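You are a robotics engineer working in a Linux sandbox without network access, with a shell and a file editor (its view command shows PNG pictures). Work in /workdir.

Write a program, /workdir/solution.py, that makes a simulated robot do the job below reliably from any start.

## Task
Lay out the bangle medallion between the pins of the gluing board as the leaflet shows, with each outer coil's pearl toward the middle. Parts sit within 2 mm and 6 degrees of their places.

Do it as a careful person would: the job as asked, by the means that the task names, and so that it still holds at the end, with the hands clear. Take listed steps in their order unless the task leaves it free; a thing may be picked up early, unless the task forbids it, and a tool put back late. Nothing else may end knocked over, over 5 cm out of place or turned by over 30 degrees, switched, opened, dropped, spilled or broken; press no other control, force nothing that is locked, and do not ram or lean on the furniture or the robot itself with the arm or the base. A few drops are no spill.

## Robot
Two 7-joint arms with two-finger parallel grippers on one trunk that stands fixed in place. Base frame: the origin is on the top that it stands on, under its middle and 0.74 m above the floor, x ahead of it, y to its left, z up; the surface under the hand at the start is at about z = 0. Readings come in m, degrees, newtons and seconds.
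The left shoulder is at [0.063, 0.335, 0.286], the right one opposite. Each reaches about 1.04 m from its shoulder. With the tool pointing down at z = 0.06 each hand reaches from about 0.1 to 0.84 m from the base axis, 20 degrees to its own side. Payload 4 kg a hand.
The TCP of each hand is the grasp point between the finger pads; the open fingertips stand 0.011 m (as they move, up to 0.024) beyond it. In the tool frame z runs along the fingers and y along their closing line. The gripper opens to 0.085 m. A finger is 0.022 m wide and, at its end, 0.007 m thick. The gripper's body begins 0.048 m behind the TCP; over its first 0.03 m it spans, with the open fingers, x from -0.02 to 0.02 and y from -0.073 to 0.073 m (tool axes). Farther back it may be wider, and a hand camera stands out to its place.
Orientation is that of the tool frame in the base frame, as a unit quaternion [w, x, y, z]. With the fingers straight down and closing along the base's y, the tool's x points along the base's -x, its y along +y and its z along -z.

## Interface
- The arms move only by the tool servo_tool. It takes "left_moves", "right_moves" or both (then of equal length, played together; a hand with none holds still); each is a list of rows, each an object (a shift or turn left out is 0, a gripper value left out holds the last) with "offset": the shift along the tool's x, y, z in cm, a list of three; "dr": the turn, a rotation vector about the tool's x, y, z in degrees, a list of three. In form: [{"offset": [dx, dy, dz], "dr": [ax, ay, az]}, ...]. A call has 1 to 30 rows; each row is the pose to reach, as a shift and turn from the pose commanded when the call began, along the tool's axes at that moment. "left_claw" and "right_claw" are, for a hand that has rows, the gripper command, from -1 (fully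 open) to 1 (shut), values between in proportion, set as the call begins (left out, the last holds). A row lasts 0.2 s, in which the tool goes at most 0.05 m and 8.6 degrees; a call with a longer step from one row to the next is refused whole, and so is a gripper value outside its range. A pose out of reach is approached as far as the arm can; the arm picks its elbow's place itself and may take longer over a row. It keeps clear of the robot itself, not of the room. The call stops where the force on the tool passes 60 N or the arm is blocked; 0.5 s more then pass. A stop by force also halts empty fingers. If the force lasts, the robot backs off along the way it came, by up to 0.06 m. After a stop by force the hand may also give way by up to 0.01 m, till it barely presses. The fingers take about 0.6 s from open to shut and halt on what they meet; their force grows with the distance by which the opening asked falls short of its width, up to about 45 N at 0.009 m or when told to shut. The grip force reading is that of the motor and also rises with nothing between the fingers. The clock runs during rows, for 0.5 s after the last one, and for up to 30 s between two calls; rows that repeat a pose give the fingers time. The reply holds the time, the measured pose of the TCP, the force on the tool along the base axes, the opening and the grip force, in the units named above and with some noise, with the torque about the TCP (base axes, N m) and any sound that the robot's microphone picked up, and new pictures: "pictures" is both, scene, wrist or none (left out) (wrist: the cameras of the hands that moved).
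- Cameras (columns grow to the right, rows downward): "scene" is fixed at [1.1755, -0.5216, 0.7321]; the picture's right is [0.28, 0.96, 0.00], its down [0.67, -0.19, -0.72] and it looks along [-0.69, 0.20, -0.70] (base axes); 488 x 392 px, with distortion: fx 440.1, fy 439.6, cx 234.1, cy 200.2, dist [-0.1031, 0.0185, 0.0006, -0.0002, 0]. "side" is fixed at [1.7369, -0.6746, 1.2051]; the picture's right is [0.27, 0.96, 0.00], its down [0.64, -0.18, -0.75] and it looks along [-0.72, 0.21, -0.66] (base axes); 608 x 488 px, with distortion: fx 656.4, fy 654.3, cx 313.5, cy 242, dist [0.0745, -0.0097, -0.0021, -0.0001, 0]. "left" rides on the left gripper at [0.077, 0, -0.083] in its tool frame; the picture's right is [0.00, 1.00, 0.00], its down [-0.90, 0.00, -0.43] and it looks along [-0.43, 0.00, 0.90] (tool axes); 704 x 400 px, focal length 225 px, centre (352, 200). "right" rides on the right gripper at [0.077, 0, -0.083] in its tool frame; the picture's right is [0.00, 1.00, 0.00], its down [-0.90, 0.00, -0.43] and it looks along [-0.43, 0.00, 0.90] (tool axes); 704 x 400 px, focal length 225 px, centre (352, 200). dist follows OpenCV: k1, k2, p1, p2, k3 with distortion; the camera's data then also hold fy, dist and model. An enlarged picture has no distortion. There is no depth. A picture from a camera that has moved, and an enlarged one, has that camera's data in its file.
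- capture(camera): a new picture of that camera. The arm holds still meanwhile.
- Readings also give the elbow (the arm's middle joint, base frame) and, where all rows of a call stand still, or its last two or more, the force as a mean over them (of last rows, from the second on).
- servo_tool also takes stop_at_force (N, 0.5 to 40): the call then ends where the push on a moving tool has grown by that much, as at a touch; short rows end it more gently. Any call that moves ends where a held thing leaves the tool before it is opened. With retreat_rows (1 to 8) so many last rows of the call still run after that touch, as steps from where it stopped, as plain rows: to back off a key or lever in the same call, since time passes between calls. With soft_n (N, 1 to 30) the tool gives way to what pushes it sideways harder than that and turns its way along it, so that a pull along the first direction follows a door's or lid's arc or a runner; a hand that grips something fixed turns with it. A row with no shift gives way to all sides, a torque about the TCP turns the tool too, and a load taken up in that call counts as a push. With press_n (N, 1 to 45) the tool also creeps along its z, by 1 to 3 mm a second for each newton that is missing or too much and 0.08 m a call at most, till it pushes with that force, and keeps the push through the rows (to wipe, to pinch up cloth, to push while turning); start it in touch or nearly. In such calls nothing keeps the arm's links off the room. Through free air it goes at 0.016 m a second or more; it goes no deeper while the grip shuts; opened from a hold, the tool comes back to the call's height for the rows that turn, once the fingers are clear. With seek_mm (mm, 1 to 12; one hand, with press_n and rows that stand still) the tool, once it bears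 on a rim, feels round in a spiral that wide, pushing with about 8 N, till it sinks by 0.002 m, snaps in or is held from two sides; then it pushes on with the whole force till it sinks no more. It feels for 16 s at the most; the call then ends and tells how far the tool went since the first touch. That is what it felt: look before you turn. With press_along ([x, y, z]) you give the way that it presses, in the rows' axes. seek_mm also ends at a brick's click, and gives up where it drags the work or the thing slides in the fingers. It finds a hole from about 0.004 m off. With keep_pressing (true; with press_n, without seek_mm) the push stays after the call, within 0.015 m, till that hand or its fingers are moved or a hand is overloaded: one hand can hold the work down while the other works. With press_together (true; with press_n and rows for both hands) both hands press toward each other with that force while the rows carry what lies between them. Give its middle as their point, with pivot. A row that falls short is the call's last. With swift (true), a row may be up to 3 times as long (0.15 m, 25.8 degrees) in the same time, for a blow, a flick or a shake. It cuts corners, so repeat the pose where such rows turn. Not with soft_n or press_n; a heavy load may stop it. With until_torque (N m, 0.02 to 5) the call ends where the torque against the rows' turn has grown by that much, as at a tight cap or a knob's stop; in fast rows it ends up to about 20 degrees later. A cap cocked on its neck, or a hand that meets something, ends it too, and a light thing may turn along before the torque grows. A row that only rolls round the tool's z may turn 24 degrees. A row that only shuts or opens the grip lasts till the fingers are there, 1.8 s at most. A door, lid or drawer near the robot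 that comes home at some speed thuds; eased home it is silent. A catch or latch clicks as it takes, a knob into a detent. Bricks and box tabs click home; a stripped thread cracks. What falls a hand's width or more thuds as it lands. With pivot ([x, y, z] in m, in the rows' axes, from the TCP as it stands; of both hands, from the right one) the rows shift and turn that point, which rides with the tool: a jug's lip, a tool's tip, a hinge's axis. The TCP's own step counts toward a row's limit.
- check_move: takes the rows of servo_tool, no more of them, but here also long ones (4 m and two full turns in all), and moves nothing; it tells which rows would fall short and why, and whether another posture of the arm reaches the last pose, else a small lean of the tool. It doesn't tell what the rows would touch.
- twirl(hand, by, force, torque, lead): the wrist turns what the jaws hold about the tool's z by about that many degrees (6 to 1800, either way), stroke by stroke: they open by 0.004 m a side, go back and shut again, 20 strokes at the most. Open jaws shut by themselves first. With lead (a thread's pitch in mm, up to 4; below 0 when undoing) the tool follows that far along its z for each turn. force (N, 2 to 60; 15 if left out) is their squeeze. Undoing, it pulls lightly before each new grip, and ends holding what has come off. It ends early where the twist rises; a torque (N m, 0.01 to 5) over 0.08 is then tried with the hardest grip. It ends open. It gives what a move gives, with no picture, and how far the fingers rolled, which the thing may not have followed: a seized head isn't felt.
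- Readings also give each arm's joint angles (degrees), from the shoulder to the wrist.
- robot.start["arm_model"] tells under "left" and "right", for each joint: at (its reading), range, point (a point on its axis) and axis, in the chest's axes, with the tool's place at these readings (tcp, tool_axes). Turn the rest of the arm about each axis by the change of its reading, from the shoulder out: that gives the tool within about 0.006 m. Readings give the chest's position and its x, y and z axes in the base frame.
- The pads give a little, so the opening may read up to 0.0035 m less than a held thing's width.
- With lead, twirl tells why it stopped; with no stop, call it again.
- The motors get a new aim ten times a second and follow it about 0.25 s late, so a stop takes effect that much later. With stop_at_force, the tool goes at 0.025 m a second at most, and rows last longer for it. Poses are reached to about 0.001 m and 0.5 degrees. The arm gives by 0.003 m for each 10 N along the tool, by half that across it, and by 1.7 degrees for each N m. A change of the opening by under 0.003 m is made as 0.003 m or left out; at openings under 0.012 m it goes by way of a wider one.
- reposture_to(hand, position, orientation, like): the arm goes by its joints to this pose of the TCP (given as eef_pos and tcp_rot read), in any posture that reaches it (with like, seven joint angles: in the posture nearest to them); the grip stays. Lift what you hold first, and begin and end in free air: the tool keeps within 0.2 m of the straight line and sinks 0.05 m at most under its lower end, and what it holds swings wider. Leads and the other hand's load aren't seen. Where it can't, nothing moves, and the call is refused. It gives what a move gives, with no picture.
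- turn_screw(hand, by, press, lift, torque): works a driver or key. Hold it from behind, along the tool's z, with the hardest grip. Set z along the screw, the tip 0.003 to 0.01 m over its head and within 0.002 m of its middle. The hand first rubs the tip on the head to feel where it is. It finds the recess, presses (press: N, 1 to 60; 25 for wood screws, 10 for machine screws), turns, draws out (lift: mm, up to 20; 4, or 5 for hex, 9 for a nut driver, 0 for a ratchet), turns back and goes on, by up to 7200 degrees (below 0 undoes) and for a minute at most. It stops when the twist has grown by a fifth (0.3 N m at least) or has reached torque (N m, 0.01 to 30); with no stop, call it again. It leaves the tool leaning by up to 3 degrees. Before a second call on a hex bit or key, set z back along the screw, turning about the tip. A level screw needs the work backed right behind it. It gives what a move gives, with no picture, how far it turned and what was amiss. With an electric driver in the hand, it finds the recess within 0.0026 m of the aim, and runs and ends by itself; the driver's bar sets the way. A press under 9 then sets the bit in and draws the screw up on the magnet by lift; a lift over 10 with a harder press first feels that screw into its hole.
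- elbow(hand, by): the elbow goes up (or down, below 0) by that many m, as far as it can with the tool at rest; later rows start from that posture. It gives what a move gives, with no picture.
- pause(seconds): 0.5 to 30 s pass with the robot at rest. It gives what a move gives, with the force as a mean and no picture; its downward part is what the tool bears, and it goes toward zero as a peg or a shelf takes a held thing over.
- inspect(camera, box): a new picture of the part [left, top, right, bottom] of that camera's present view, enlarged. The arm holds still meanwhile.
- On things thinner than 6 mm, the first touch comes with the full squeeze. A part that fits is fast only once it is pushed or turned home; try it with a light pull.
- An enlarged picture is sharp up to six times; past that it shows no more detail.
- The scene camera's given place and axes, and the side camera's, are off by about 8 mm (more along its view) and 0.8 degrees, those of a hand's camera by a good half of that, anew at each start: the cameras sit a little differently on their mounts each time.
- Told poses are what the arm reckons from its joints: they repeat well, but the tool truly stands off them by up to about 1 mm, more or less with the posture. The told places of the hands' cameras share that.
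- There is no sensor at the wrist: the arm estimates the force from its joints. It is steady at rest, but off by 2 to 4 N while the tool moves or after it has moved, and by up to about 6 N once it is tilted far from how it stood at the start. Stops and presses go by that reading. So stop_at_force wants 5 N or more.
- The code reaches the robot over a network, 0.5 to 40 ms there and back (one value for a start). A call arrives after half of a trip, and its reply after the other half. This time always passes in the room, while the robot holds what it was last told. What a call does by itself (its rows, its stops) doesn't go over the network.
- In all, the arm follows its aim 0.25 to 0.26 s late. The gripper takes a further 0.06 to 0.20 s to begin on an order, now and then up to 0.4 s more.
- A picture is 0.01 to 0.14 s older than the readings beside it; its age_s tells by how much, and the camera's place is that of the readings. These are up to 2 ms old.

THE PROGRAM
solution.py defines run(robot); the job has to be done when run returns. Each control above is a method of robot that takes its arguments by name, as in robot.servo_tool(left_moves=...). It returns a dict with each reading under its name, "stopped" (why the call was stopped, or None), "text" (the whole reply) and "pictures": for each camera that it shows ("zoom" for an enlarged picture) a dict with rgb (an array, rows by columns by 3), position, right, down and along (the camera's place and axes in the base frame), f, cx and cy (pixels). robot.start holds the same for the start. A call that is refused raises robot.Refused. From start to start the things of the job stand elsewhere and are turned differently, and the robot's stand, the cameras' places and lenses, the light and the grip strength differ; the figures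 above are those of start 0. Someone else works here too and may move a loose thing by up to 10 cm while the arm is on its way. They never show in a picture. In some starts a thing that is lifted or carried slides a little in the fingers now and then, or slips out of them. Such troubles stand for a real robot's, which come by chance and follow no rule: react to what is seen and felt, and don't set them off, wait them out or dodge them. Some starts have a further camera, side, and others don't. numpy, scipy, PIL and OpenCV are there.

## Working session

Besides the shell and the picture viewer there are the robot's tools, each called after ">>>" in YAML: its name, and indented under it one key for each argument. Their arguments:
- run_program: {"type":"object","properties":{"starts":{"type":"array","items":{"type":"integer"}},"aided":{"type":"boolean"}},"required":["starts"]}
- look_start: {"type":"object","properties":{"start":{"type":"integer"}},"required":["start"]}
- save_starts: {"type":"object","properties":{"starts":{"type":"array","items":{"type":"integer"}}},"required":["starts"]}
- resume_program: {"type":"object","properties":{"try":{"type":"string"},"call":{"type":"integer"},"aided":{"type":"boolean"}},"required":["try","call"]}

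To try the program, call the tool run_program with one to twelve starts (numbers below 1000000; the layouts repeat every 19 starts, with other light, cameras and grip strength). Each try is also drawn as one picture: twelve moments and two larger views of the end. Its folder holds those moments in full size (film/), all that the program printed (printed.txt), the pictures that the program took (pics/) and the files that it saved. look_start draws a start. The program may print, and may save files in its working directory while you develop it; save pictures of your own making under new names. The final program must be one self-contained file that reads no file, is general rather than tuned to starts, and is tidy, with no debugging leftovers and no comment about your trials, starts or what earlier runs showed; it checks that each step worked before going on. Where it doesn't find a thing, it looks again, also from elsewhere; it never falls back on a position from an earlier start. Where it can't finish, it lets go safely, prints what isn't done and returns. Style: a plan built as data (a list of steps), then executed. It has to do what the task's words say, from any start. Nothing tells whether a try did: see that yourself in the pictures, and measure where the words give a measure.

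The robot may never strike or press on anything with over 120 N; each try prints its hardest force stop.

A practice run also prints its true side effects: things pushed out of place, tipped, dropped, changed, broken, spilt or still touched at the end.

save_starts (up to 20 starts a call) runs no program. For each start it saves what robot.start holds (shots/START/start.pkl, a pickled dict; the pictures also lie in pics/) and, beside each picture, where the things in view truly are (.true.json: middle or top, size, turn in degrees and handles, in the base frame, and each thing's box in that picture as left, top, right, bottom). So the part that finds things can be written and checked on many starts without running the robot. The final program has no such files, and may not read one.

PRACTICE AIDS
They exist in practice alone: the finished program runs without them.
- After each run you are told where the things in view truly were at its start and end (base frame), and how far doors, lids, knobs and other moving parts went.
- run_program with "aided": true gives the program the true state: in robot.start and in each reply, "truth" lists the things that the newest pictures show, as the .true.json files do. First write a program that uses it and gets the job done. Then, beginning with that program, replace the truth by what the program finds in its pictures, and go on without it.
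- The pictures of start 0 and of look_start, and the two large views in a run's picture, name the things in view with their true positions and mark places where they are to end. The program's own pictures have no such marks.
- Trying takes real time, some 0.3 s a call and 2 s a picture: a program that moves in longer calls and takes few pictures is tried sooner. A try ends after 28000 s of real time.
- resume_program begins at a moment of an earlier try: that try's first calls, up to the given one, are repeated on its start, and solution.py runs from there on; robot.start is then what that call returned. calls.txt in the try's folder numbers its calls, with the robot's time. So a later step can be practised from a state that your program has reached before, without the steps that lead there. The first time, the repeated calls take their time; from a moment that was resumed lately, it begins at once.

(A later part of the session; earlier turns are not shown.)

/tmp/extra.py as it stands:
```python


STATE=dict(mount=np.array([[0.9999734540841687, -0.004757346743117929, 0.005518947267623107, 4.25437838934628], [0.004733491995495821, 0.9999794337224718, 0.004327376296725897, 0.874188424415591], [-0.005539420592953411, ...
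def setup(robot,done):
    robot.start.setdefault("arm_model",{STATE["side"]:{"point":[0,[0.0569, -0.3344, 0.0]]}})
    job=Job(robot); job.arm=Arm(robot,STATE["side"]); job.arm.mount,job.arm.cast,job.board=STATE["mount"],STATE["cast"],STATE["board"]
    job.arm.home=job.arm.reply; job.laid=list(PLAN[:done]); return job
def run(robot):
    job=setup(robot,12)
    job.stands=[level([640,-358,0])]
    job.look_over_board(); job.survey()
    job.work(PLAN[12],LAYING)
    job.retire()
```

>>> run_program:
  starts: [91,84,82,73]
  aided: true

```text
start 91: the program ran to its end; ended at 1768 s after 1317 calls; force stops 0; side effects: none; picture: runs/044_start91/film.png
truly, at the start (base frame, m): pink centre piece middle [0.473, -0.239, 0.006], turned 173.0 degrees; pearl coil middle [0.662, -0.47, 0.005], turned -61.0 degrees; pearl coil middle [0.741, -0.489, 0.005], turned -166.0 degrees; pearl coil middle [0.626, -0.512, 0.005], turned -122.0 degrees; pearl coil middle [0.718, -0.549, 0.005], turned 6.0 degrees; pearl coil middle [0.575, -0.548, 0.005], turned 84.0 degrees; pearl coil middle [0.647, -0.595, 0.005], turned -110.0 degrees; pearl coil middle [0.526, -0.593, 0.005], turned 118.0 degrees; pearl coil middle [0.589, -0.689, 0.005], turned 28.0 degrees; thin bangle middle [0.373, -0.186, 0.018], turned 138.0 degrees; thin bangle middle [0.307, -0.259, 0.018], turned 138.0 degrees; thin bangle middle [0.241, -0.331, 0.018], turned 138.0 degrees; loose pearl middle [0.417, -0.342, 0.017], turned 131.0 degrees; hanging ring middle [0.31, -0.396, 0.004], turned 135.0 degrees; tight pompom middle [0.219, -0.45, 0.017], turned -161.0 degrees; gluing board middle [0.497, -0.451, 0.016], turned 135.0 degrees
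truly, at the end (base frame, m): pink centre piece middle [0.473, -0.239, 0.006], turned 173.0 degrees; pearl coil middle [0.662, -0.47, 0.005], turned -61.0 degrees; pearl coil middle [0.741, -0.489, 0.005], turned -166.0 degrees; pearl coil middle [0.531, -0.418, 0.023], turned 36.0 degrees; pearl coil middle [0.718, -0.549, 0.005], turned 6.0 degrees; pearl coil middle [0.575, -0.548, 0.005], turned 84.0 degrees; pearl coil middle [0.647, -0.595, 0.005], turned -110.0 degrees; pearl coil middle [0.526, -0.593, 0.005], turned 118.0 degrees; pearl coil middle [0.589, -0.689, 0.005], turned 28.0 degrees; thin bangle middle [0.373, -0.186, 0.018], turned 138.0 degrees; thin bangle middle [0.307, -0.259, 0.018], turned 138.0 degrees; thin bangle middle [0.241, -0.331, 0.018], turned 138.0 degrees; loose pearl middle [0.417, -0.342, 0.017], turned 131.0 degrees; hanging ring middle [0.31, -0.396, 0.004], turned 135.0 degrees; tight pompom middle [0.557, -0.39, 0.035], turned -124.0 degrees; gluing board middle [0.496, -0.451, 0.016], turned 135.0 degrees
pompom: it doesn't lie on its seat yet.
pompom: it doesn't lie on its seat yet.
(55,) tilts [55, 0, 0, 0] end (0, [0.556, -0.39, 0.035]) 
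pompom: it doesn't lie on its seat yet.
(80, 70) tilts [147, 98, 14, 3] end (0, [0.557, -0.39, 0.035]) 
pompom: the arm stopped short (stopped in row 10 (right hand): the arm was blocked (upper arm on something outside); the commanded pose is now the measured one).
(80,) tilts [78, 78, 0] end (0, [0.557, -0.39, 0.035]) 
(60, 60, 60) tilts [180, 101, 8] end (0, [0.556, -0.391, 0.035]) 
pompom: it doesn't lie on its seat yet.
(60, 62) tilts [123, 77, 0, 0] end (0, [0.557, -0.391, 0.035]) 
pompom: it doesn't lie on its seat yet.
pompom: it doesn't lie on its seat yet.
drop tilts [97, 100, 14, 0, 0] end (0, [0.557, -0.39, 0.035]) 
pompom: it doesn't lie on its seat yet.
drop tilts [112, 123, 55, 0, 0] end (0, [0.557, -0.39, 0.035]) 
real 980 s, 343 pictures

start 84: the program ran to its end; ended at 1384 s after 1031 calls; force stops 0; side effects: md pompom is still touched; picture: runs/044_start84/film.png
truly, at the start (base frame, m): pink centre piece middle [0.268, 0.479, 0.006], turned -44.0 degrees; pearl coil middle [0.509, 0.628, 0.005], turned 32.0 degrees; pearl coil middle [0.631, 0.688, 0.005], turned -110.0 degrees; pearl coil middle [0.544, 0.562, 0.005], turned -41.0 degrees; pearl coil middle [0.58, 0.602, 0.005], turned 79.0 degrees; pearl coil middle [0.591, 0.526, 0.005], turned 164.0 degrees; pearl coil middle [0.674, 0.616, 0.005], turned 13.0 degrees; pearl coil middle [0.692, 0.46, 0.005], turned -135.0 degrees; pearl coil middle [0.662, 0.532, 0.005], turned 133.0 degrees; thin bangle middle [0.257, 0.343, 0.018], turned -137.0 degrees; thin bangle middle [0.324, 0.271, 0.018], turned -137.0 degrees; thin bangle middle [0.391, 0.2, 0.018], turned -137.0 degrees; loose pearl middle [0.415, 0.348, 0.017], turned -127.0 degrees; hanging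 ring middle [0.377, 0.608, 0.004], turned 164.0 degrees; tight pompom middle [0.46, 0.278, 0.017], turned 56.0 degrees; gluing board middle [0.487, 0.461, 0.016], turned -135.0 degrees
truly, at the end (base frame, m): pink centre piece middle [0.268, 0.479, 0.006], turned -44.0 degrees; pearl coil middle [0.509, 0.628, 0.005], turned 32.0 degrees; pearl coil middle [0.631, 0.688, 0.005], turned -110.0 degrees; pearl coil middle [0.453, 0.495, 0.023], turned 133.0 degrees; pearl coil middle [0.58, 0.602, 0.005], turned 79.0 degrees; pearl coil middle [0.591, 0.526, 0.005], turned 164.0 degrees; pearl coil middle [0.674, 0.616, 0.005], turned 13.0 degrees; pearl coil middle [0.692, 0.46, 0.005], turned -135.0 degrees; pearl coil middle [0.662, 0.532, 0.005], turned 133.0 degrees; thin bangle middle [0.257, 0.343, 0.018], turned -137.0 degrees; thin bangle middle [0.324, 0.271, 0.018], turned -137.0 degrees; thin bangle middle [0.391, 0.2, 0.018], turned -137.0 degrees; loose pearl middle [0.415, 0.348, 0.017], turned -127.0 degrees; hanging ring middle [0.377, 0.608, 0.004], turned 164.0 degrees; tight pompom middle [0.422, 0.525, 0.36], turned 65.0 degrees; gluing board middle [0.487, 0.461, 0.016], turned -135.0 degrees
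coil 5: it doesn't lie on its seat yet.
pompom: it doesn't lie on its seat yet.
pompom: it doesn't lie on its seat yet.
pompom: it doesn't lie on its seat yet.
pompom: it doesn't lie on its seat yet.
(55,) tilts [55, 0, 0, 0, 0, 0] end (0, [0.427, 0.522, 0.035]) 
pompom: it doesn't lie on its seat yet.
(80, 70) tilts [147, 89, 0, 0] end (0, [0.426, 0.522, 0.035]) 
pompom: it doesn't lie on its seat yet.
pompom: it doesn't lie on its seat yet.
pompom: it doesn't lie on its seat yet.
(80,) tilts [78, 1, 0, 0, 0] end (0, [0.426, 0.521, 0.035]) 
pompom: the arm stopped short (out of reach).
pompom: the arm stopped short (out of reach).
pompom: it doesn't lie on its seat yet.
(60, 60, 60) tilts [180, 101, 101, 5, 0] end (0, [0.427, 0.522, 0.035]) 
pompom: it found no way there; nothing moved.
pompom: it found no way there; nothing moved.
pompom: it found no way there; nothing moved.
pompom: it found no way there; nothing moved.
pompom: it found no way there; nothing moved.
pompom: it found no way there; nothing moved.
pompom: it found no way there; nothing moved.
pompom: it found no way there; nothing moved.
pompom: it found no way there; nothing moved.
pompom: it found no way there; nothing moved.
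      ~^^^^^^^^^^^^^
  File "solution.py", line 1480, in recover
    arm.straighten()
    ~~~~~~~~~~~~~~^^
  File "solution.py", line 729, in straighten
    self.reply = self.robot.reposture_to(hand=self.side, position=place, orientation=turn, like=joints)
                 ~~~~~~~~~~~~~~~~~~~~~~~^^^^^^^^^^^^^^^^^^^^^^^^^^^^^^^^^^^^^^^^^^^^^^^^^^^^^^^^^^^^^^^
           ~~~~~~~~~~~~^^
Refused: it found no way there; nothing moved

real 815 s, 277 pictures

start 82: the program ran to its end; ended at 1919 s after 1446 calls; force stops 0; side effects: none; picture: runs/044_start82/film.png
truly, at the start (base frame, m): pink centre piece middle [0.438, -0.384, 0.006], turned 126.0 degrees; pearl coil middle [0.708, -0.509, 0.005], turned -61.0 degrees; pearl coil middle [0.798, -0.505, 0.005], turned -178.0 degrees; pearl coil middle [0.66, -0.56, 0.005], turned -130.0 degrees; pearl coil middle [0.723, -0.575, 0.005], turned -53.0 degrees; pearl coil middle [0.607, -0.605, 0.005], turned 103.0 degrees; pearl coil middle [0.652, -0.655, 0.005], turned -117.0 degrees; pearl coil middle [0.449, -0.65, 0.005], turned 157.0 degrees; pearl coil middle [0.667, -0.713, 0.005], turned 32.0 degrees; thin bangle middle [0.404, -0.232, 0.018], turned 141.0 degrees; thin bangle middle [0.342, -0.308, 0.018], turned 141.0 degrees; thin bangle middle [0.28, -0.384, 0.018], turned 141.0 degrees; hanging ring middle [0.309, -0.479, 0.004], turned -16.0 degrees; tight pompom middle [0.517, -0.689, 0.017], turned 109.0 degrees; gluing board middle [0.532, -0.486, 0.016], turned 135.0 degrees; medallion leaflet middle [0.247, -0.657, 0.133], turned 139.0 degrees
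truly, at the end (base frame, m): pink centre piece middle [0.438, -0.384, 0.006], turned 126.0 degrees; pearl coil middle [0.708, -0.509, 0.005], turned -61.0 degrees; pearl coil middle [0.798, -0.505, 0.005], turned -178.0 degrees; pearl coil middle [0.565, -0.452, 0.023], turned 51.0 degrees; pearl coil middle [0.723, -0.575, 0.005], turned -53.0 degrees; pearl coil middle [0.607, -0.605, 0.005], turned 103.0 degrees; pearl coil middle [0.652, -0.655, 0.005], turned -117.0 degrees; pearl coil middle [0.449, -0.65, 0.005], turned 157.0 degrees; pearl coil middle [0.667, -0.713, 0.005], turned 32.0 degrees; thin bangle middle [0.404, -0.232, 0.018], turned 141.0 degrees; thin bangle middle [0.342, -0.308, 0.018], turned 141.0 degrees; thin bangle middle [0.28, -0.384, 0.018], turned 141.0 degrees; loose pearl middle [0.64, -0.359, 0.017], turned 114.0 degrees; hanging ring middle [0.309, -0.479, 0.004], turned -16.0 degrees; tight pompom middle [0.592, -0.425, 0.035], turned -66.0 degrees; gluing board middle [0.532, -0.486, 0.016], turned 135.0 degrees
coil 5: it doesn't lie on its seat yet.
pompom: it doesn't lie on its seat yet.
pompom: it found no way there; nothing moved.
pompom: it is no longer where it was.
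(55,) tilts [55, 55, 52, 0] end (0, [0.591, -0.425, 0.035]) 
(80, 70) tilts [147, 95, 5] end (0, [0.591, -0.426, 0.035]) 
pompom: it doesn't lie on its seat yet.
(80,) tilts [78, 13, 0] end (0, [0.592, -0.426, 0.035]) 
pompom: it is no longer where it was.
(60, 60, 60) tilts [147, 78, 78, 0] end (0, [0.591, -0.425, 0.035]) 
pompom: it doesn't go down between the pins.
(60, 62) tilts [123, 78, 77, 0] end (0, [0.592, -0.426, 0.035]) 
pompom: it doesn't lie on its seat yet.
pompom: it doesn't lie on its seat yet.
pompom: it doesn't lie on its seat yet.
drop tilts [125, 124, 72, 0, 0, 0, 0] end (0, [0.593, -0.425, 0.035]) 
drop tilts [58, 55, 0] end (0, [0.592, -0.425, 0.035]) 
real 1052 s, 377 pictures

start 73: the program ran to its end; ended at 899 s after 651 calls; force stops 0; side effects: md pompom is still touched; picture: runs/044_start73/film.png
truly, at the start (base frame, m): pink centre piece middle [0.507, -0.239, 0.006], turned 144.0 degrees; pearl coil middle [0.7, -0.413, 0.005], turned -72.0 degrees; pearl coil middle [0.74, -0.483, 0.005], turned 176.0 degrees; pearl coil middle [0.63, -0.503, 0.005], turned -142.0 degrees; pearl coil middle [0.685, -0.55, 0.005], turned -27.0 degrees; pearl coil middle [0.584, -0.557, 0.005], turned 48.0 degrees; pearl coil middle [0.636, -0.604, 0.005], turned -100.0 degrees; pearl coil middle [0.497, -0.633, 0.005], turned 159.0 degrees; pearl coil middle [0.56, -0.615, 0.005], turned 21.0 degrees; thin bangle middle [0.385, -0.196, 0.018], turned 131.0 degrees; thin bangle middle [0.311, -0.261, 0.018], turned 131.0 degrees; thin bangle middle [0.238, -0.326, 0.018], turned 131.0 degrees; loose pearl middle [0.375, -0.298, 0.017], turned 136.0 degrees; hanging ring middle [0.401, -0.358, 0.004], turned -160.0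 degrees; tight pompom middle [0.422, -0.267, 0.017], turned 41.0 degrees; gluing board middle [0.497, -0.451, 0.016], turned 135.0 degrees
truly, at the end (base frame, m): pink centre piece middle [0.507, -0.239, 0.006], turned 144.0 degrees; pearl coil middle [0.7, -0.413, 0.005], turned -72.0 degrees; pearl coil middle [0.74, -0.483, 0.005], turned 176.0 degrees; pearl coil middle [0.531, -0.417, 0.023], turned 43.0 degrees; pearl coil middle [0.685, -0.55, 0.005], turned -27.0 degrees; pearl coil middle [0.584, -0.557, 0.005], turned 48.0 degrees; pearl coil middle [0.636, -0.604, 0.005], turned -100.0 degrees; pearl coil middle [0.497, -0.633, 0.005], turned 159.0 degrees; pearl coil middle [0.56, -0.615, 0.005], turned 21.0 degrees; thin bangle middle [0.385, -0.196, 0.018], turned 131.0 degrees; thin bangle middle [0.311, -0.261, 0.018], turned 131.0 degrees; thin bangle middle [0.238, -0.326, 0.018], turned 131.0 degrees; loose pearl middle [0.375, -0.298, 0.017], turned 136.0 degrees; hanging ring middle [0.401, -0.358, 0.004], turned -160.0 degrees; tight pompom middle [0.556, -0.387, 0.355], turned 114.0 degrees; gluing board middle [0.497, -0.451, 0.016], turned 135.0 degrees
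(55,) tilts [55, 0] end (0, [0.557, -0.391, 0.035]) 
(80, 70) tilts [147, 95, 1] end (0, [0.557, -0.391, 0.035]) 
(80,) tilts [78, 0] end (0, [0.557, -0.39, 0.035]) 
solution.py:1404: RuntimeWarning: invalid value encountered in arccos
  lean = min(np.degrees(np.arccos(-foot[2])), WIDEST_TURN)
pompom: the fingers can't get at it.
solution.py:800: RuntimeWarning: invalid value encountered in cast
  low, high = np.clip([middle - reach, middle + reach], 0, 2 * self.HALF).astype(int)
solution.py:822: RuntimeWarning: invalid value encountered in cast
  cells = np.clip(np.rint(placed[..., :2] - self.corner).astype(int), 0, 2 * self.HALF - 1)
pompom: it found no way there; nothing moved.
pompom: it found no way there; nothing moved.
pompom: it found no way there; nothing moved.
pompom: it found no way there; nothing moved.
pompom: it found no way there; nothing moved.
pompom: it found no way there; nothing moved.
pompom: it found no way there; nothing moved.
pompom: it found no way there; nothing moved.
pompom: it found no way there; nothing moved.
      ~^^^^^^^^^^^^^
  File "solution.py", line 1480, in recover
    arm.straighten()
    ~~~~~~~~~~~~~~^^
  File "solution.py", line 729, in straighten
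    self.reply = self.robot.reposture_to(hand=self.side, position=place, orientation=turn, like=joints)
                 ~~~~~~~~~~~~~~~~~~~~~~~^^^^^^^^^^^^^^^^^^^^^^^^^^^^^^^^^^^^^^^^^^^^^^^^^^^^^^^^^^^^^^^
           ~~~~~~~~~~~~^^
Refused: it found no way there; nothing moved

real 488 s, 170 pictures
```

```bash
cd /workdir; for r in 044_start84 044_start73 044_start82 044_start91; do echo "#### $r"; grep -n -m3 -B7 "STOPPED None\|STOPPED.*blocked\|no way" runs/$r/trace.txt | grep -v "  board\|locate\|held" | cut -c1-250 | head -22; done
```

```text
#### 044_start84
655-    picked op 39.6/17 [17.1  0.3 25.3]
656-  view 221 check_board c790 t1054 p[438.9 522.4  96.8] h-168 tw172 lean57 wr677 q [-16  73  13  46   2 118  14] F [-1.7  0.3  0.1] op 39.6/17
658-  view 222 check_hold c791 t1054 p[438.9 522.3  96.8] h-168 tw172 lean57 wr677 q [-16  73  13  46   2 118  14] F [-1.7  0.3  0.1] op 39.6/17
662:    STOPPED None p[442.  525.8  57.8] h-169 tw171 lean58 wr686 goal p[439.5 524.3  50.3] h-169 tw171 lean60 wr690 q [-18.  78.   9.  42.   4. 117.  12.] F [-1.1 -0.2  2.1]
663-    lower False err [2.5 1.5 7.5] F [-1.1 -0.2  2.1]
664-  view 223 check_hold c796 t1058 p[441.5 525.6  66.1] h-169 tw171 lean58 wr684 q [-16  77  14  43   1 118  14] F [-2.4 -0.4  1.8] op 39.6/17
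668:    STOPPED None p[441.6 525.6  65.9] h-169 tw171 lean58 wr685 goal p[439.7 524.   60.1] h-169 tw171 lean60 wr689 q [-16.  77.  14.  43.   1. 118.  14.] F [-2.5 -0.5  2.2]
669-!! place the arm stopped short (out of reach)
670:    STOPPED None p[442.4 525.4  79.7] h-169 tw171 lean57 wr682 goal p[441.4 525.3  93. ] h-169 tw171 lean58 wr683 q [-14.  75.  20.  44.  -3. 118.  17.] F [-1.   2.   1.4]
#### 044_start73
508-    self.reply = self.robot.reposture_to(hand=self.side, position=place, orientation=turn, like=joints)
509-                 ~~~~~~~~~~~~~~~~~~~~~~~^^^^^^^^^^^^^^^^^^^^^^^^^^^^^^^^^^^^^^^^^^^^^^^^^^^^^^^^^^^^^^^
512-           ~~~~~~~~~~~~^^
515:Refused: it found no way there; nothing moved
#### 044_start82
711-  view 250 check_hold c941 t1284 p[ 580.9 -415.9   47.5] h140 tw118 lean80 wr361 q [  -5   82  -30  123  134  117 -176] F [-0.5 -1.  -0.2] op 39.8/16
714-    lower True err [ 1.6 -0.2 -0.4] F [-0.6 -2.4 -0.1]
715-  view 251 check_hold c957 t1297 p[ 580.9 -416.2   46.8] h139 tw117 lean80 wr363 q [  -4   82  -30  122  134  117 -176] F [-0.6 -2.4 -0.1] op 39.8/15
718:    STOPPED None p[ 581.4 -416.1   53.6] h139 tw117 lean80 wr361 goal p[ 579.3 -416.    47.2] h139 tw117 lean80 wr361 q [  -4.   81.  -31.  123.  133.  117. -176.] F [-1.1 -1.5 -0.5]
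#### 044_start91
375-    elbow [ 330. -439.  590.] -> [ 330. -375.  606.] dt 1.5 tool moved [ 0.4 -0.1  0.3] None q [ -8.  41. -10.  98.   9.  41. 104.]
376-  view 131 look_down_at c485 t617 p[ 538.8 -345.6   62. ] h-70 tw291 lean0 wr485 q [ -8  41 -10  98   9  41 104] F [1.4 0.5 0.3] op 85.3/0
378-  view 132 pick c488 t631 p[ 559.5 -385.5   74.2] h-155 tw207 lean15 wr580 q [ 8 50 19 77 -7 68 35] F [1.6 1.4 0.5] op 51.3/0
380-    lower True err [-0.1  0.   0.4] F [2.9 0.7 1.2]
381-    picked op 39.7/10 [-16.3  -0.1  24.7]
382:    STOPPED stopped in row 10 (right hand): the arm was blocked (upper arm on something outside); the commanded pose is now the measured one p[ 545.8 -394.3   74.2] h-155 tw236 lean54 wr304 goal p[ 545.5 -395.2   75.1] h-156 tw238 lean57 wr300 q 
```

```bash
cd /workdir; for r in 044_start84 044_start82 044_start91 044_start73; do echo "#### $r"; grep "seated pompom" runs/$r/trace.txt | sed 's/.*pompom //; s/lean.*//' | tr '\n' ' '; echo; done; sed -n '/== pompom/,/== upset/p' runs/044_start84/trace.txt | grep "  board\|seated\|locate\|lower" | cut -c1-150 | head -30
```

```text
#### 044_start84
True [0.8 0.5 1.4]  False [ 3.5  2.4 -0.6]  False [ 3.4 -0.4  0.6]  False [ 3.3 -0.3  0.8]  False [ 1.  -1.5  0.3]  False [ 0.6 -1.8  0.6]  False [1.  0.5 0.1]  False [1.3 0.2 0.6]  False [1.2 0.5 1. ]  True [1.2 0.7 0.6]  False [-1.3 -2.1 -0.5]  False [ 1.2 -1.4  0.3]  False [ 1.2 -1.9  0.6]  True [-0.   0.4  0.4]  False [-1.1 -3.5 -0.4]  False [ 1.4 -1.5  0.2]  False [ 1.9 -1.8  0.7]  False [1.3 0.4 0.3]  False [1.6 0.4 0.5]  False [ 1.1 -0.2  0.1]  True [ 1.2 -0.1  0.3]  False [ 6.6 -3.5 -0.8]  False [2.2 1.3 0.9]  True [1.  0.5 0.8]  
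#### 044_start82
False [-0.4  1.2  0.4]  True [-0.1  0.7  0.4]  False [-0.1 -1.9 -0. ]  True [ 0.2 -0.2 -0.3]  False [-4.9 -2.9  0.2]  True [-0.2  0.5 -0.5]  False [4.5 2.2 0.4]  False [ 2.  -0.1  0.4]  False [ 2.  -0.4  0.7]  True [-0.  -0.1 -0.3]  False [-1.6 -1.   0.4]  True [ 0.6 -0.7  0.1]  False [-1.9 -2.   0.1]  True [ 0.4  0.  -0.1]  False [ 0.2 -3.  -0.2]  False [2.8 1.7 0.1]  False [3.  1.6 0.4]  False [-2.7  0.8 -0.2]  False [-3.   1.   0.2]  False [ 1.3  0.5 -0.1]  False [ 0.9  1.3 -0.1]  True [-0.6  0.2  0.3]  False [-2.5 -2.2  0.1]  True [-0.2 -0.1  0.2]  
#### 044_start91
True [-0.3 -0.6 -0. ]  False [-1.7  1.2  0.3]  False [ 1.3 -0.1 -0.1]  False [ 1.4 -0.2  0.3]  False [ 0.6 -1.4  0. ]  False [ 0.7 -1.4  0.3]  True [ 0.5 -0.9 -0.3]  False [-1.7 -1.9  0.7]  False [ 4.7  2.4 -0.2]  False [5.  2.4 0.3]  True [ 0.5 -0.6 -0.1]  False [ 2.1 -0.3  0.5]  True [ 0.6 -0.3 -0.2]  False [-0.9 -4.3  1. ]  True [ 0.9 -0.3  0.2]  False [3.3 0.5 0.5]  False [-1.1  1.2  0.2]  False [-1.   1.1  0.3]  True [-0.2 -0.1 -0. ]  False [-5.4 -2.2  0.7]  False [ 4.3 -1.3  0. ]  False [ 4.  -1.2  0.7]  False [ 1.9 -0.6  0. ]  False [ 2.  -0.7  0.4]  True [ 0.1 -0.1  0.2]  False [ 2.3 -3.1 -0.1]  False [ 1.4  3.2 -0.2]  False [1.4 3.1 0. ]  True [-0.4 -0.1 -0. ]  
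#### 044_start73
True [0.2 0.1 0.2]  True [-0.1  1.  -0.6]  False [-0.4 -4.6 -0.5]  True [ 0.2  0.  -0. ]  False [-0.6 -1.1 -0.6]  True [0.  0.  0.1]  
    locate pompom at [460.9 276.9   0.2] yaw -0.0 lean 0.0 moved [ 0.2 -0.8  0.2] -0.0 share 0.97/70 TRUTH d[ 0.9 -1.1] z0
    locate pompom at [460.5 276.5   0.2] yaw -0.0 lean 0.0 moved [-0.5 -0.4  0.1] 0.0 share 0.94/68 TRUTH d[ 0.5 -1.5] z0
    lower True err [-0.1 -0.   0.2] F [ 0.4 -1.1  1.5]
    board [488.61 461.06  17.89] -44.24 share 0.75/230
    locate pompom at [425.8 520.2  47.8] yaw 38.1 lean 0.3 moved [-0.3 -0.1 -0.1] -0.0 share 0.96/69 TRUTH d[ 0.8 -0.8] z-0 tilt 1
    lower True err [-0.2  0.1  0.2] F [0.6 0.  0.8]
    locate pompom at [427.4 520.8  18.4] yaw 38.1 lean 0.2 moved [ 0.2 -0.2 -0.1] 0.0 share 0.94/68 TRUTH d[ 1.4 -1.2] z0 tilt 1
    board [487.26 460.57  18.17] -44.65 share 0.84/228
    lower True err [ 0.1  0.4 -0.4] F [0.4 0.1 1. ]
    board [488.57 461.72  18.86] -44.51 share 0.52/257
    lower True err [-0.2 -0.1  0.4] F [ 0.4 -0.3  0.9]
    board [487.17 461.17  17.53] -44.62 share 0.79/374
    locate pompom at [427.2 521.1  18.9] yaw -44.5 lean 0.0 moved [-0.4 -0.7  0.1] 0.0 share 0.97/70 TRUTH d[ 1.2 -0.9] z1
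  seated pompom True [0.8 0.5 1.4] lean 0.0 
    locate pompom at [428.1 523.1  17.7] yaw -44.6 lean 0.0 moved [1.9 1.8 0.2] 0.0 share 0.89/64 TRUTH d[0.1 2.1] z12 tilt 55
    locate pompom at [428.2 523.   18.2] yaw 0.0 lean 0.0 moved [2.  1.7 0.2] 0.0 share 0.88/63 TRUTH d[0.2 2. ] z12 tilt 55
    locate pompom at [431.5 518.9  19.7] yaw -0.0 lean 9.0 moved [ 2.9 -3.3  0.7] 0.0 share 0.90/65 TRUTH d[ 3.5 -2.1] z14 tilt 55
    locate pompom at [424.4 534.5  30.2] yaw 16.2 lean 72.0 moved [ 2.9 -3.3  0.7] 0.0 share 0.90/65 TRUTH d[-3.6 13.5] z24 tilt 55
    locate pompom at [429.5 521.6  19.5] yaw 0.0 lean 1.5 moved [-1.   0.9  0. ] 0.0 share 0.89/64 TRUTH d[1.5 0.6] z13 tilt 55
    locate pompom at [423.4 535.5  30.2] yaw 16.2 lean 72.0 moved [-1.   0.9  0. ] 0.0 share 0.89/64 TRUTH d[-4.6 14.5] z24 tilt 55
    lower True err [-0.2 -0.1 -0.1] F [1.1 0.8 3.3]
    board [487.48 460.65  18.45] -44.72 share 0.29/168
    locate pompom at [438.8 512.9  59.1] yaw 47.0 lean 73.2 moved [0.8 0.9 0.2] -0.0 share 0.83/60 TRUTH d[ 15.8 -10.1] z17 tilt 17
    locate pompom at [426.7 521.6  48. ] yaw 30.4 lean 0.2 moved [0.8 0.9 0.2] -0.0 share 0.83/60 TRUTH d[ 3.7 -1.4] z6 tilt 17
    lower True err [-0.1  0.3  0.2] F [-0.7  0.7 -0.2]
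    locate pompom at [438.7 512.6  35. ] yaw 47.6 lean 73.7 moved [ 0.   0.  -0.2] -0.0 share 0.81/58 TRUTH d[15.7 -9.4] z17 tilt 17
    locate pompom at [426.6 521.1  23.9] yaw 30.4 lean 0.3 moved [ 0.   0.  -0.2] -0.0 share 0.81/58 TRUTH d[ 3.6 -0.9] z6 tilt 17
    locate pompom at [430.1 519.8  18.3] yaw -44.6 lean 0.0 moved [ 4.2 -1.1  0.2] -0.0 share 0.99/71 TRUTH d[ 1.1 -0.2] z0
    board [487.71 461.94  18.68] -44.57 share 0.40/187
    locate pompom at [430.9 521.2  18.1] yaw -44.6 lean 0.0 moved [ 0.8  1.4 -0.1] 0.0 share 0.94/68 TRUTH d[1.9 1.2] z0
```

```bash
cd /workdir; ls; ls dev; wc -l src/*.py; cat dev/build.sh
```

```text
__pycache__
dev
pics
runs
shots
solution.py
src
start0
a.png
b.png
b1.png
ba0.pkl
ba0.py
bl.pkl
build.sh
coil011.pkl
coilcal.pkl
cp.pkl
crop.py
e.py
env.py
exp1.py
final_check.py
final_v1.py
final_v2.py
final_v3.py
gr.py
hook.py
lay.py
leaflet.png
lib0.py
m1.png
m2.png
marks.pkl
mkres.py
pics.py
pins.py
polar.npy
q.py
rect.py
show.py
sp.py
sp2.py
src_030
src_038
sub.py
t1.py
t10.py
t11.py
t12.py
t13.py
t14.py
t15.py
t16.py
t17.py
t18.py
t19.py
t2.py
t20.py
t21.py
t22.py
t23.py
t3.py
t30.py
t31.py
t32.py
t33.py
t34.py
t35.py
t36.py
t37.py
t4.py
t40.py
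t41.py
t42.py
t43.py
t44.py
t45.py
t46.py
t47.py
t48.py
t5.py
t50.py
t51.py
t52.py
t53.py
t54.py
t55.py
t56.py
t57.py
t58.py
t59.py
t6.py
t60.py
t61.py
t62.py
t63.py
t64.py
t65.py
t66.py
t67.py
t68.py
t69.py
t7.py
t70.py
t71.py
t72.py
t73.py
t74.py
t75.py
t76.py
t77.py
t78.py
t79.py
t8.py
t80.py
t9.py
t90.py
t91.py
t92.py
t93.py
t94.py
t95.py
t96.py
t97.py
t98.py
t99.py
tr.sh
ut.py
x1.py
x10.py
x11.py
x2.py
x3.py
x4.py
x5.py
x9.py
   19 src/00_head.py
   79 src/10_geometry.py
   96 src/20_view.py
   91 src/30_fit.py
   85 src/40_board.py
  223 src/45_parts.py
  187 src/50_arm.py
  113 src/60_ground.py
   41 src/70_plan.py
  643 src/80_job.py
 1577 total
#!/bin/bash
# build.sh final | dev [extra.py]
cd /workdir
if [ "$1" = final ]; then printf '%s\n' "$(cat src/*.py)" > solution.py; else cat src/*.py $2 dev/hook.py > solution.py; fi
python -m py_compile solution.py && wc -l solution.py
```

```bash
cd /workdir; cat src/00_head.py src/10_geometry.py src/50_arm.py src/70_plan.py
```

```text
"""Lay out the bangle medallion between the pins of the gluing board.

Lengths are in mm and angles in degrees. Poses are 4 x 4 matrices in the base frame.
One arm does the job, guided by the camera on its hand: it finds the board, calibrates
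the camera on it, surveys the table and then works through PLAN, part by part.
"""
from dataclasses import dataclass, replace
from itertools import islice

import cv2
import numpy as np
from scipy import ndimage, optimize
from scipy.spatial.transform import Rotation


class Setback(Exception):
    """An attempt went wrong in a way that another attempt may put right."""


# ---------------------------------------------------------------- geometry

X, Y, Z = np.eye(3)
inverse = np.linalg.inv


def pose(position=(0, 0, 0), turn=(0, 0, 0)):
    """Poses from positions and rotation vectors; leading axes broadcast."""
    position, turn = np.broadcast_arrays(np.asarray(position, float), np.asarray(turn, float))
    result = np.zeros(position.shape[:-1] + (4, 4))
    rotation = Rotation.from_rotvec(np.radians(turn).reshape(-1, 3)).as_matrix()
    result[..., :3, :3] = rotation.reshape(position.shape + (3,))
    result[..., :3, 3] = position
    result[..., 3, 3] = 1
    return result


def about(axis, angle):
    return pose(turn=np.multiply.outer(angle, axis))


def level(position, yaw=0.0):
    return pose(position, np.multiply.outer(yaw, Z))


def raised(frame, height):
    return pose(np.multiply.outer(height, Z)) @ frame


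def origin(frame):
    return frame[..., :3, 3]


def turn_of(frame):
    return Rotation.from_matrix(frame[..., :3, :3]).as_rotvec(degrees=True)


def yaw_of(frame):
    return bearing(frame[..., :2, 0])


def lean_of(frame):
    return np.degrees(np.arccos(np.clip(np.abs(frame[..., 2, 2]), 0, 1)))


def apply(frame, points):
    return np.asarray(points, float) @ np.swapaxes(frame[..., :3, :3], -1, -2) + frame[..., None, :3, 3]


def bearing(vector):
    return np.degrees(np.arctan2(vector[..., 1], vector[..., 0]))


def toward(angle):
    angle = np.radians(angle)
    return np.stack([np.cos(angle), np.sin(angle), 0 * angle], -1)


def wrapped(angle):
    return (angle + 180) % 360 - 180


def length(vector):
    return np.linalg.norm(vector, axis=-1)


def unit(vector):
    return vector / length(vector)[..., None]


def apart(first, second):
    """Level distance between two poses."""
    return length(origin(first)[..., :2] - origin(second)[..., :2])


def lattice(*axes):
    return np.stack(np.meshgrid(*axes, indexing="ij"), -1).reshape(-1, len(axes)).astype(float)


# ---------------------------------------------------------------- the arm

WIDEST = 85.0
PAD_HALF = 11.0
LENS = np.array([77.0, 0, -83])      # the camera's place in the tool frame
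WRIST = np.array([0, 0, -309.5])
WRIST_RANGE = (251.0, 722.0)         # from the shoulder
TWIST_RANGE = (30.0, 322.0)          # heading less the arm's bearing; the last joint's stops lie outside it
ELBOW_ROOM = 90.0                    # how far the elbow may stand beside the arm's upright plane
PICTURE = np.array([704, 400])
LOOK_HEIGHT = 330.0                  # above all that stands on the table
SQUEEZES = (3.0, 6.5)                # how far the opening asked falls short of a width: at first, and for a weak grip


def tool_pose(position, heading, tilt=0.0):
    """Fingers down and the camera looking toward the heading; a tilt above 0 swings the fingers that way."""
    return level(position, heading) @ about(Y, 180 - np.asarray(tilt, float))


def heading_of(tool):
    return bearing(tool[..., :2, 1]) - 90


def fingertip(opening):
    """How far the fingertips stand beyond the TCP; they swing on links 57 mm long."""
    return np.sqrt(57.15 ** 2 - (opening / 2 - 5.3) ** 2) - 32.4


class Arm:
    def __init__(self, robot, side):
        self.robot, self.side, self.reply = robot, side, robot.start
        self.creep = []         # the camera's told places since that reply; they show how the arm has crept
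        shoulder = np.array(robot.start["arm_model"][side]["point"][1])
        self.shoulder = 1000 * (shoulder + robot.start["chest position"])
        self.mount, self.cast = np.eye(4), 0.0
        self.aim = self.tool    # the commanded pose, drawn a little toward the measured one after each move
        self.trail = []         # the last poses that the tool has passed
        self.home = None        # the reply at an easy posture high over the board
        self.squeeze = SQUEEZES[0]

    def reading(self, name):
        return np.array(self.reply[f"{self.side}_{name}"], float)

    @property
    def tool(self):
        turn = Rotation.from_quat(np.roll(self.reading("tcp_rot"), -1)).as_rotvec(degrees=True)
        return pose(1000 * self.reading("eef_pos") + (self.creep[-1] - self.creep[0] if self.creep else 0), turn)

    @property
    def opening(self):
        return 1000 * float(self.reading("opening"))

    @property
    def holds(self):
        return self.reading("gripper_force") > 2

    def wrist_of(self, tool):
        return origin(tool @ pose(WRIST)) - self.shoulder

    def twist_of(self, tool):
        return (heading_of(tool) - bearing(self.wrist_of(tool))) % 360

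    def spans(self, tool):
        wrist = self.wrist_of(tool)
        return (length(wrist) > WRIST_RANGE[0]) & (length(wrist) < WRIST_RANGE[1]) & (length(wrist[..., :2]) > 200)

    def strain(self, tool):
        """How awkward the poses are for the arm; infinite for those out of its reach."""
        twist, stretch = self.twist_of(tool), length(self.wrist_of(tool))
        cost = (((twist - 180) / 110) ** 6 + (lean_of(tool) / 12) ** 2
                + np.maximum(WRIST_RANGE[0] + 37 - stretch, 0) / 6 + np.maximum(stretch - WRIST_RANGE[1] + 30, 0) / 6)
        return np.where(self.spans(tool) & (twist > TWIST_RANGE[0]) & (twist < TWIST_RANGE[1]), cost, np.inf)

    def path(self, start, goal, pace):
        """Poses in a line from start to goal, turning the way round that the last joint allows."""
        swing = self.twist_of(goal) - self.twist_of(start) + wrapped(
            bearing(self.wrist_of(goal)) - bearing(self.wrist_of(start)))
        leans = [inverse(level(origin(end), heading_of(end))) @ end for end in (start, goal)]
        shift, bend = origin(goal - start), turn_of(inverse(leans[0]) @ leans[1])
        count = int(max(length(shift) / pace, (abs(swing) + length(bend)) / 8)) + 1
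        share = np.arange(1, count + 1) / count
        return (level(origin(start) + np.outer(share, shift), heading_of(start) + share * swing)
                @ leans[0] @ pose(turn=np.outer(share, bend)))

    def rows(self, poses):
        steps = inverse(self.aim) @ poses
        return {f"{self.side}_moves": [{"offset": (offset / 10).tolist(), "dr": turn.tolist()}
                                       for offset, turn in zip(origin(steps), turn_of(steps))]}

    def follow(self, poses, opening=None, **options):
        """Run through the poses; False if something stopped the arm."""
        if opening is not None:
            options[f"{self.side}_claw"] = float(np.clip(1 - 2 * opening / WIDEST, -1, 1))
        for part in np.array_split(poses, len(poses) // 24 + 1):
            self.reply, self.creep = self.robot.servo_tool(**self.rows(part), **options), []
            passed = part[:length(origin(part - self.tool)).argmin() + 1]
            self.trail = [*self.trail, *passed][-5:]
            error = inverse(part[-1]) @ self.tool
            if self.reply["stopped"] or length(origin(error)) > 6:
                self.aim = self.tool
                return False
            self.aim = part[-1] @ pose(0.35 * origin(error), 0.35 * turn_of(error))
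        return True

    def move(self, goal, pace=40.0, **options):
        if not self.follow(self.path(self.aim, goal, pace), **options):
            raise Setback(f"the arm stopped short ({self.reply['stopped'] or 'out of reach'})")

    def sweep(self, goal, pace=40.0, **options):
        """Move through free air in stages. A turn of the hand swings the elbow out toward the walls: raise it again."""
        poses = self.path(self.aim, goal, pace)
        for stage in np.array_split(poses, len(poses) // 13 + 1):
            self.move(stage[-1], pace, **options)
            elbow = 1000 * self.reading("elbow") - self.shoulder
            if abs(elbow @ toward(bearing(self.wrist_of(self.tool)) + 90)) > ELBOW_ROOM:
                self.reply = self.robot.elbow(hand=self.side, by=0.15)

    def lift(self, height):
        if origin(self.tool)[2] < height - 2:
            self.move(raised(self.tool, height - origin(self.tool)[2]), pace=15)

    def park(self):
        self.lift(LOOK_HEIGHT)
        out = (origin(self.tool) - self.shoulder) * [1, 1, 0]
        self.move(pose(290 * unit(out) - out) @ self.tool)

    def straighten(self):
        """If the wrist has bent over to its other side, where it can't turn as planned, go up and back to home."""
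        if self.reading("joint angles")[5] > 0:
            return
        for _ in range(10):
            if origin(self.tool)[2] < LOOK_HEIGHT - 20:
                self.follow(self.path(self.aim, raised(self.aim, LOOK_HEIGHT - origin(self.aim)[2]), 15))
        self.lift(LOOK_HEIGHT - 20)
        place, turn, joints = (self.home[f"{self.side}_{name}"] for name in ("eef_pos", "tcp_rot", "joint angles"))
        self.reply = self.robot.reposture_to(hand=self.side, position=place, orientation=turn, like=joints)
        self.creep = []
        self.aim = self.tool

    def lower(self, goal):
        """Go gently to a pose below; False if the hand met something on the way."""
        if origin(self.tool - goal)[2] > 20:
            self.move(raised(goal, 16), pace=15)
        if self.follow(self.path(self.aim, goal, 4), stop_at_force=7):
            self.settle(goal)
        return length(origin(self.tool - goal)) < 2

    def settle(self, goal):
        """Work off the small error that a move leaves, as long as nothing pushes back; whether the tool is near."""
        for _ in range(6):
            error = origin(self.tool - goal)
            if (length(error[:2]) < 0.45 and abs(error[2]) < 0.7) or length(self.reading("wrist_force")) > 7:
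                break
            self.move(goal)
        return apart(self.tool, goal) < 0.8

    def set_opening(self, opening):
        self.follow(np.array([self.aim] * 4), opening)

    def grasp(self, width, force):
        """Shut the fingers on a thing of that width, and further if they press with less than that force."""
        self.set_opening(width - self.squeeze)
        if self.reading("gripper_force") < force:
            self.set_opening(width - SQUEEZES[1])
            if self.holds:
                self.squeeze = SQUEEZES[1]

    def look(self, centre=None, radius=0.0):
        """A picture from the hand, enlarged to show a ball about the centre if one is given."""
        if centre is None:
            picture = self.robot.capture(camera=self.side)["pictures"][self.side]
        else:
            seen = origin(inverse(self.tool @ pose(LENS, -25.5 * Y) @ about(Z, 90) @ self.mount) @ pose(centre))
            scale = 224.6 / max(seen[2], 20)
            half = PICTURE / 2 / np.clip(PICTURE[1] / 2 / (scale * radius), 1, 6)
            middle = np.clip(PICTURE / 2 + scale * seen[:2], half, PICTURE - half)
            box = [int(round(edge)) for edge in (*(middle - half), *(middle + half))]
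            picture = self.robot.inspect(camera=self.side, box=box)["pictures"]["zoom"]
        self.creep.append(1000 * np.array(picture["position"]))
        return View({**picture, "position": origin(self.tool @ pose(LENS)) / 1000}, self.mount, self.cast)

    def viewpoint(self, target, distance, heading, tilt=0.0, ahead=0.0):
        """The tool pose whose camera has the target at that distance, that many degrees ahead of the fingers' way."""
        sight = origin(about(Y, -np.asarray(ahead, float)) @ pose(np.multiply.outer(distance, Z)))
        return tool_pose(target, heading, tilt) @ pose(-LENS - sight)


# ---------------------------------------------------------------- the plan

@dataclass(frozen=True, eq=False)
class Step:
    name: str
    kind: Kind
    seat: np.ndarray        # in the board's frame
    play: float             # how far it may be seen to lie beside its seat
    rise: float = 2.0       # and how far over or under it
    keyed: bool = False     # whether its turn matters
    pinched: bool = False   # whether it is centred with the fingers once it is down
    covered: bool = False   # whether later parts hide it


DISC = CENTRE.body[0][1]
BANGLE_ROOM = 0.4       # the coils go this far outward, so that the bangles pass them freely
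PLAN = [
    Step("centre piece", CENTRE, pose(), play=1.0, covered=True),
    *(Step(f"coil {n + 1}", COIL, level(SLOTS[n], SLOT_ANGLES[n] + 180) @ pose(-BANGLE_ROOM * X), play=1.0, keyed=True)
      for n in range(8)),
    *(Step(f"bangle {n + 1}", BANGLE, pose((DISC + 3 * n) * Z), play=1.8, rise=1.0, covered=n < 2) for n in range(3)),
    Step("pearl", PEARL, pose(DISC * Z), play=1.15),
    Step("hanging ring", RING, pose(POST), play=1.6),
    Step("pompom", POMPOM, pose(NEST), play=1.1, pinched=True),
]
TOLERANCES = np.array([2.0, 2.0, 6.0, 6.0])         # the task's: sideways, upward, lean and turn
LAYING = (0, 0, 0, 0.2, 0.4, 0.6, 0.6, 0.8, 1, 1)   # the lenience of each attempt at a step
MENDING = (1.3, 1, 1, 1, 1)                         # the same in the review, which only touches what is plainly amiss

MOST_SETBACKS = 10                      # in one step
ROLL_OPENING = 15.0                     # puts the idle finger between the centre coil and the bangles
ROLL_HEIGHT = 7.5                       # over the pearl's foot, so that the finger bears on it lightly
WIDEST_TURN = 80.0                      # about a level axis, in one hold
ALL_ROUND = ((3, None), (48, 55), (48, 135), (48, 225), (48, 305))      # the slants and twists of views from all sides
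CARRY_HEIGHT = 48.0                     # of the fingertips or of the foot of what they hold
APPROACHES = ((13.0, 0), (5.0, 10))     # the opening beyond the part's width as the fingers come, and its cost
RELEASE_ROOM = 4.0                      # the same as they go
LONGEST_DROP = 20.0
MARGINS = (0.6, 2.0, 5.0)               # the room about the fingers: needed, good and ample
```

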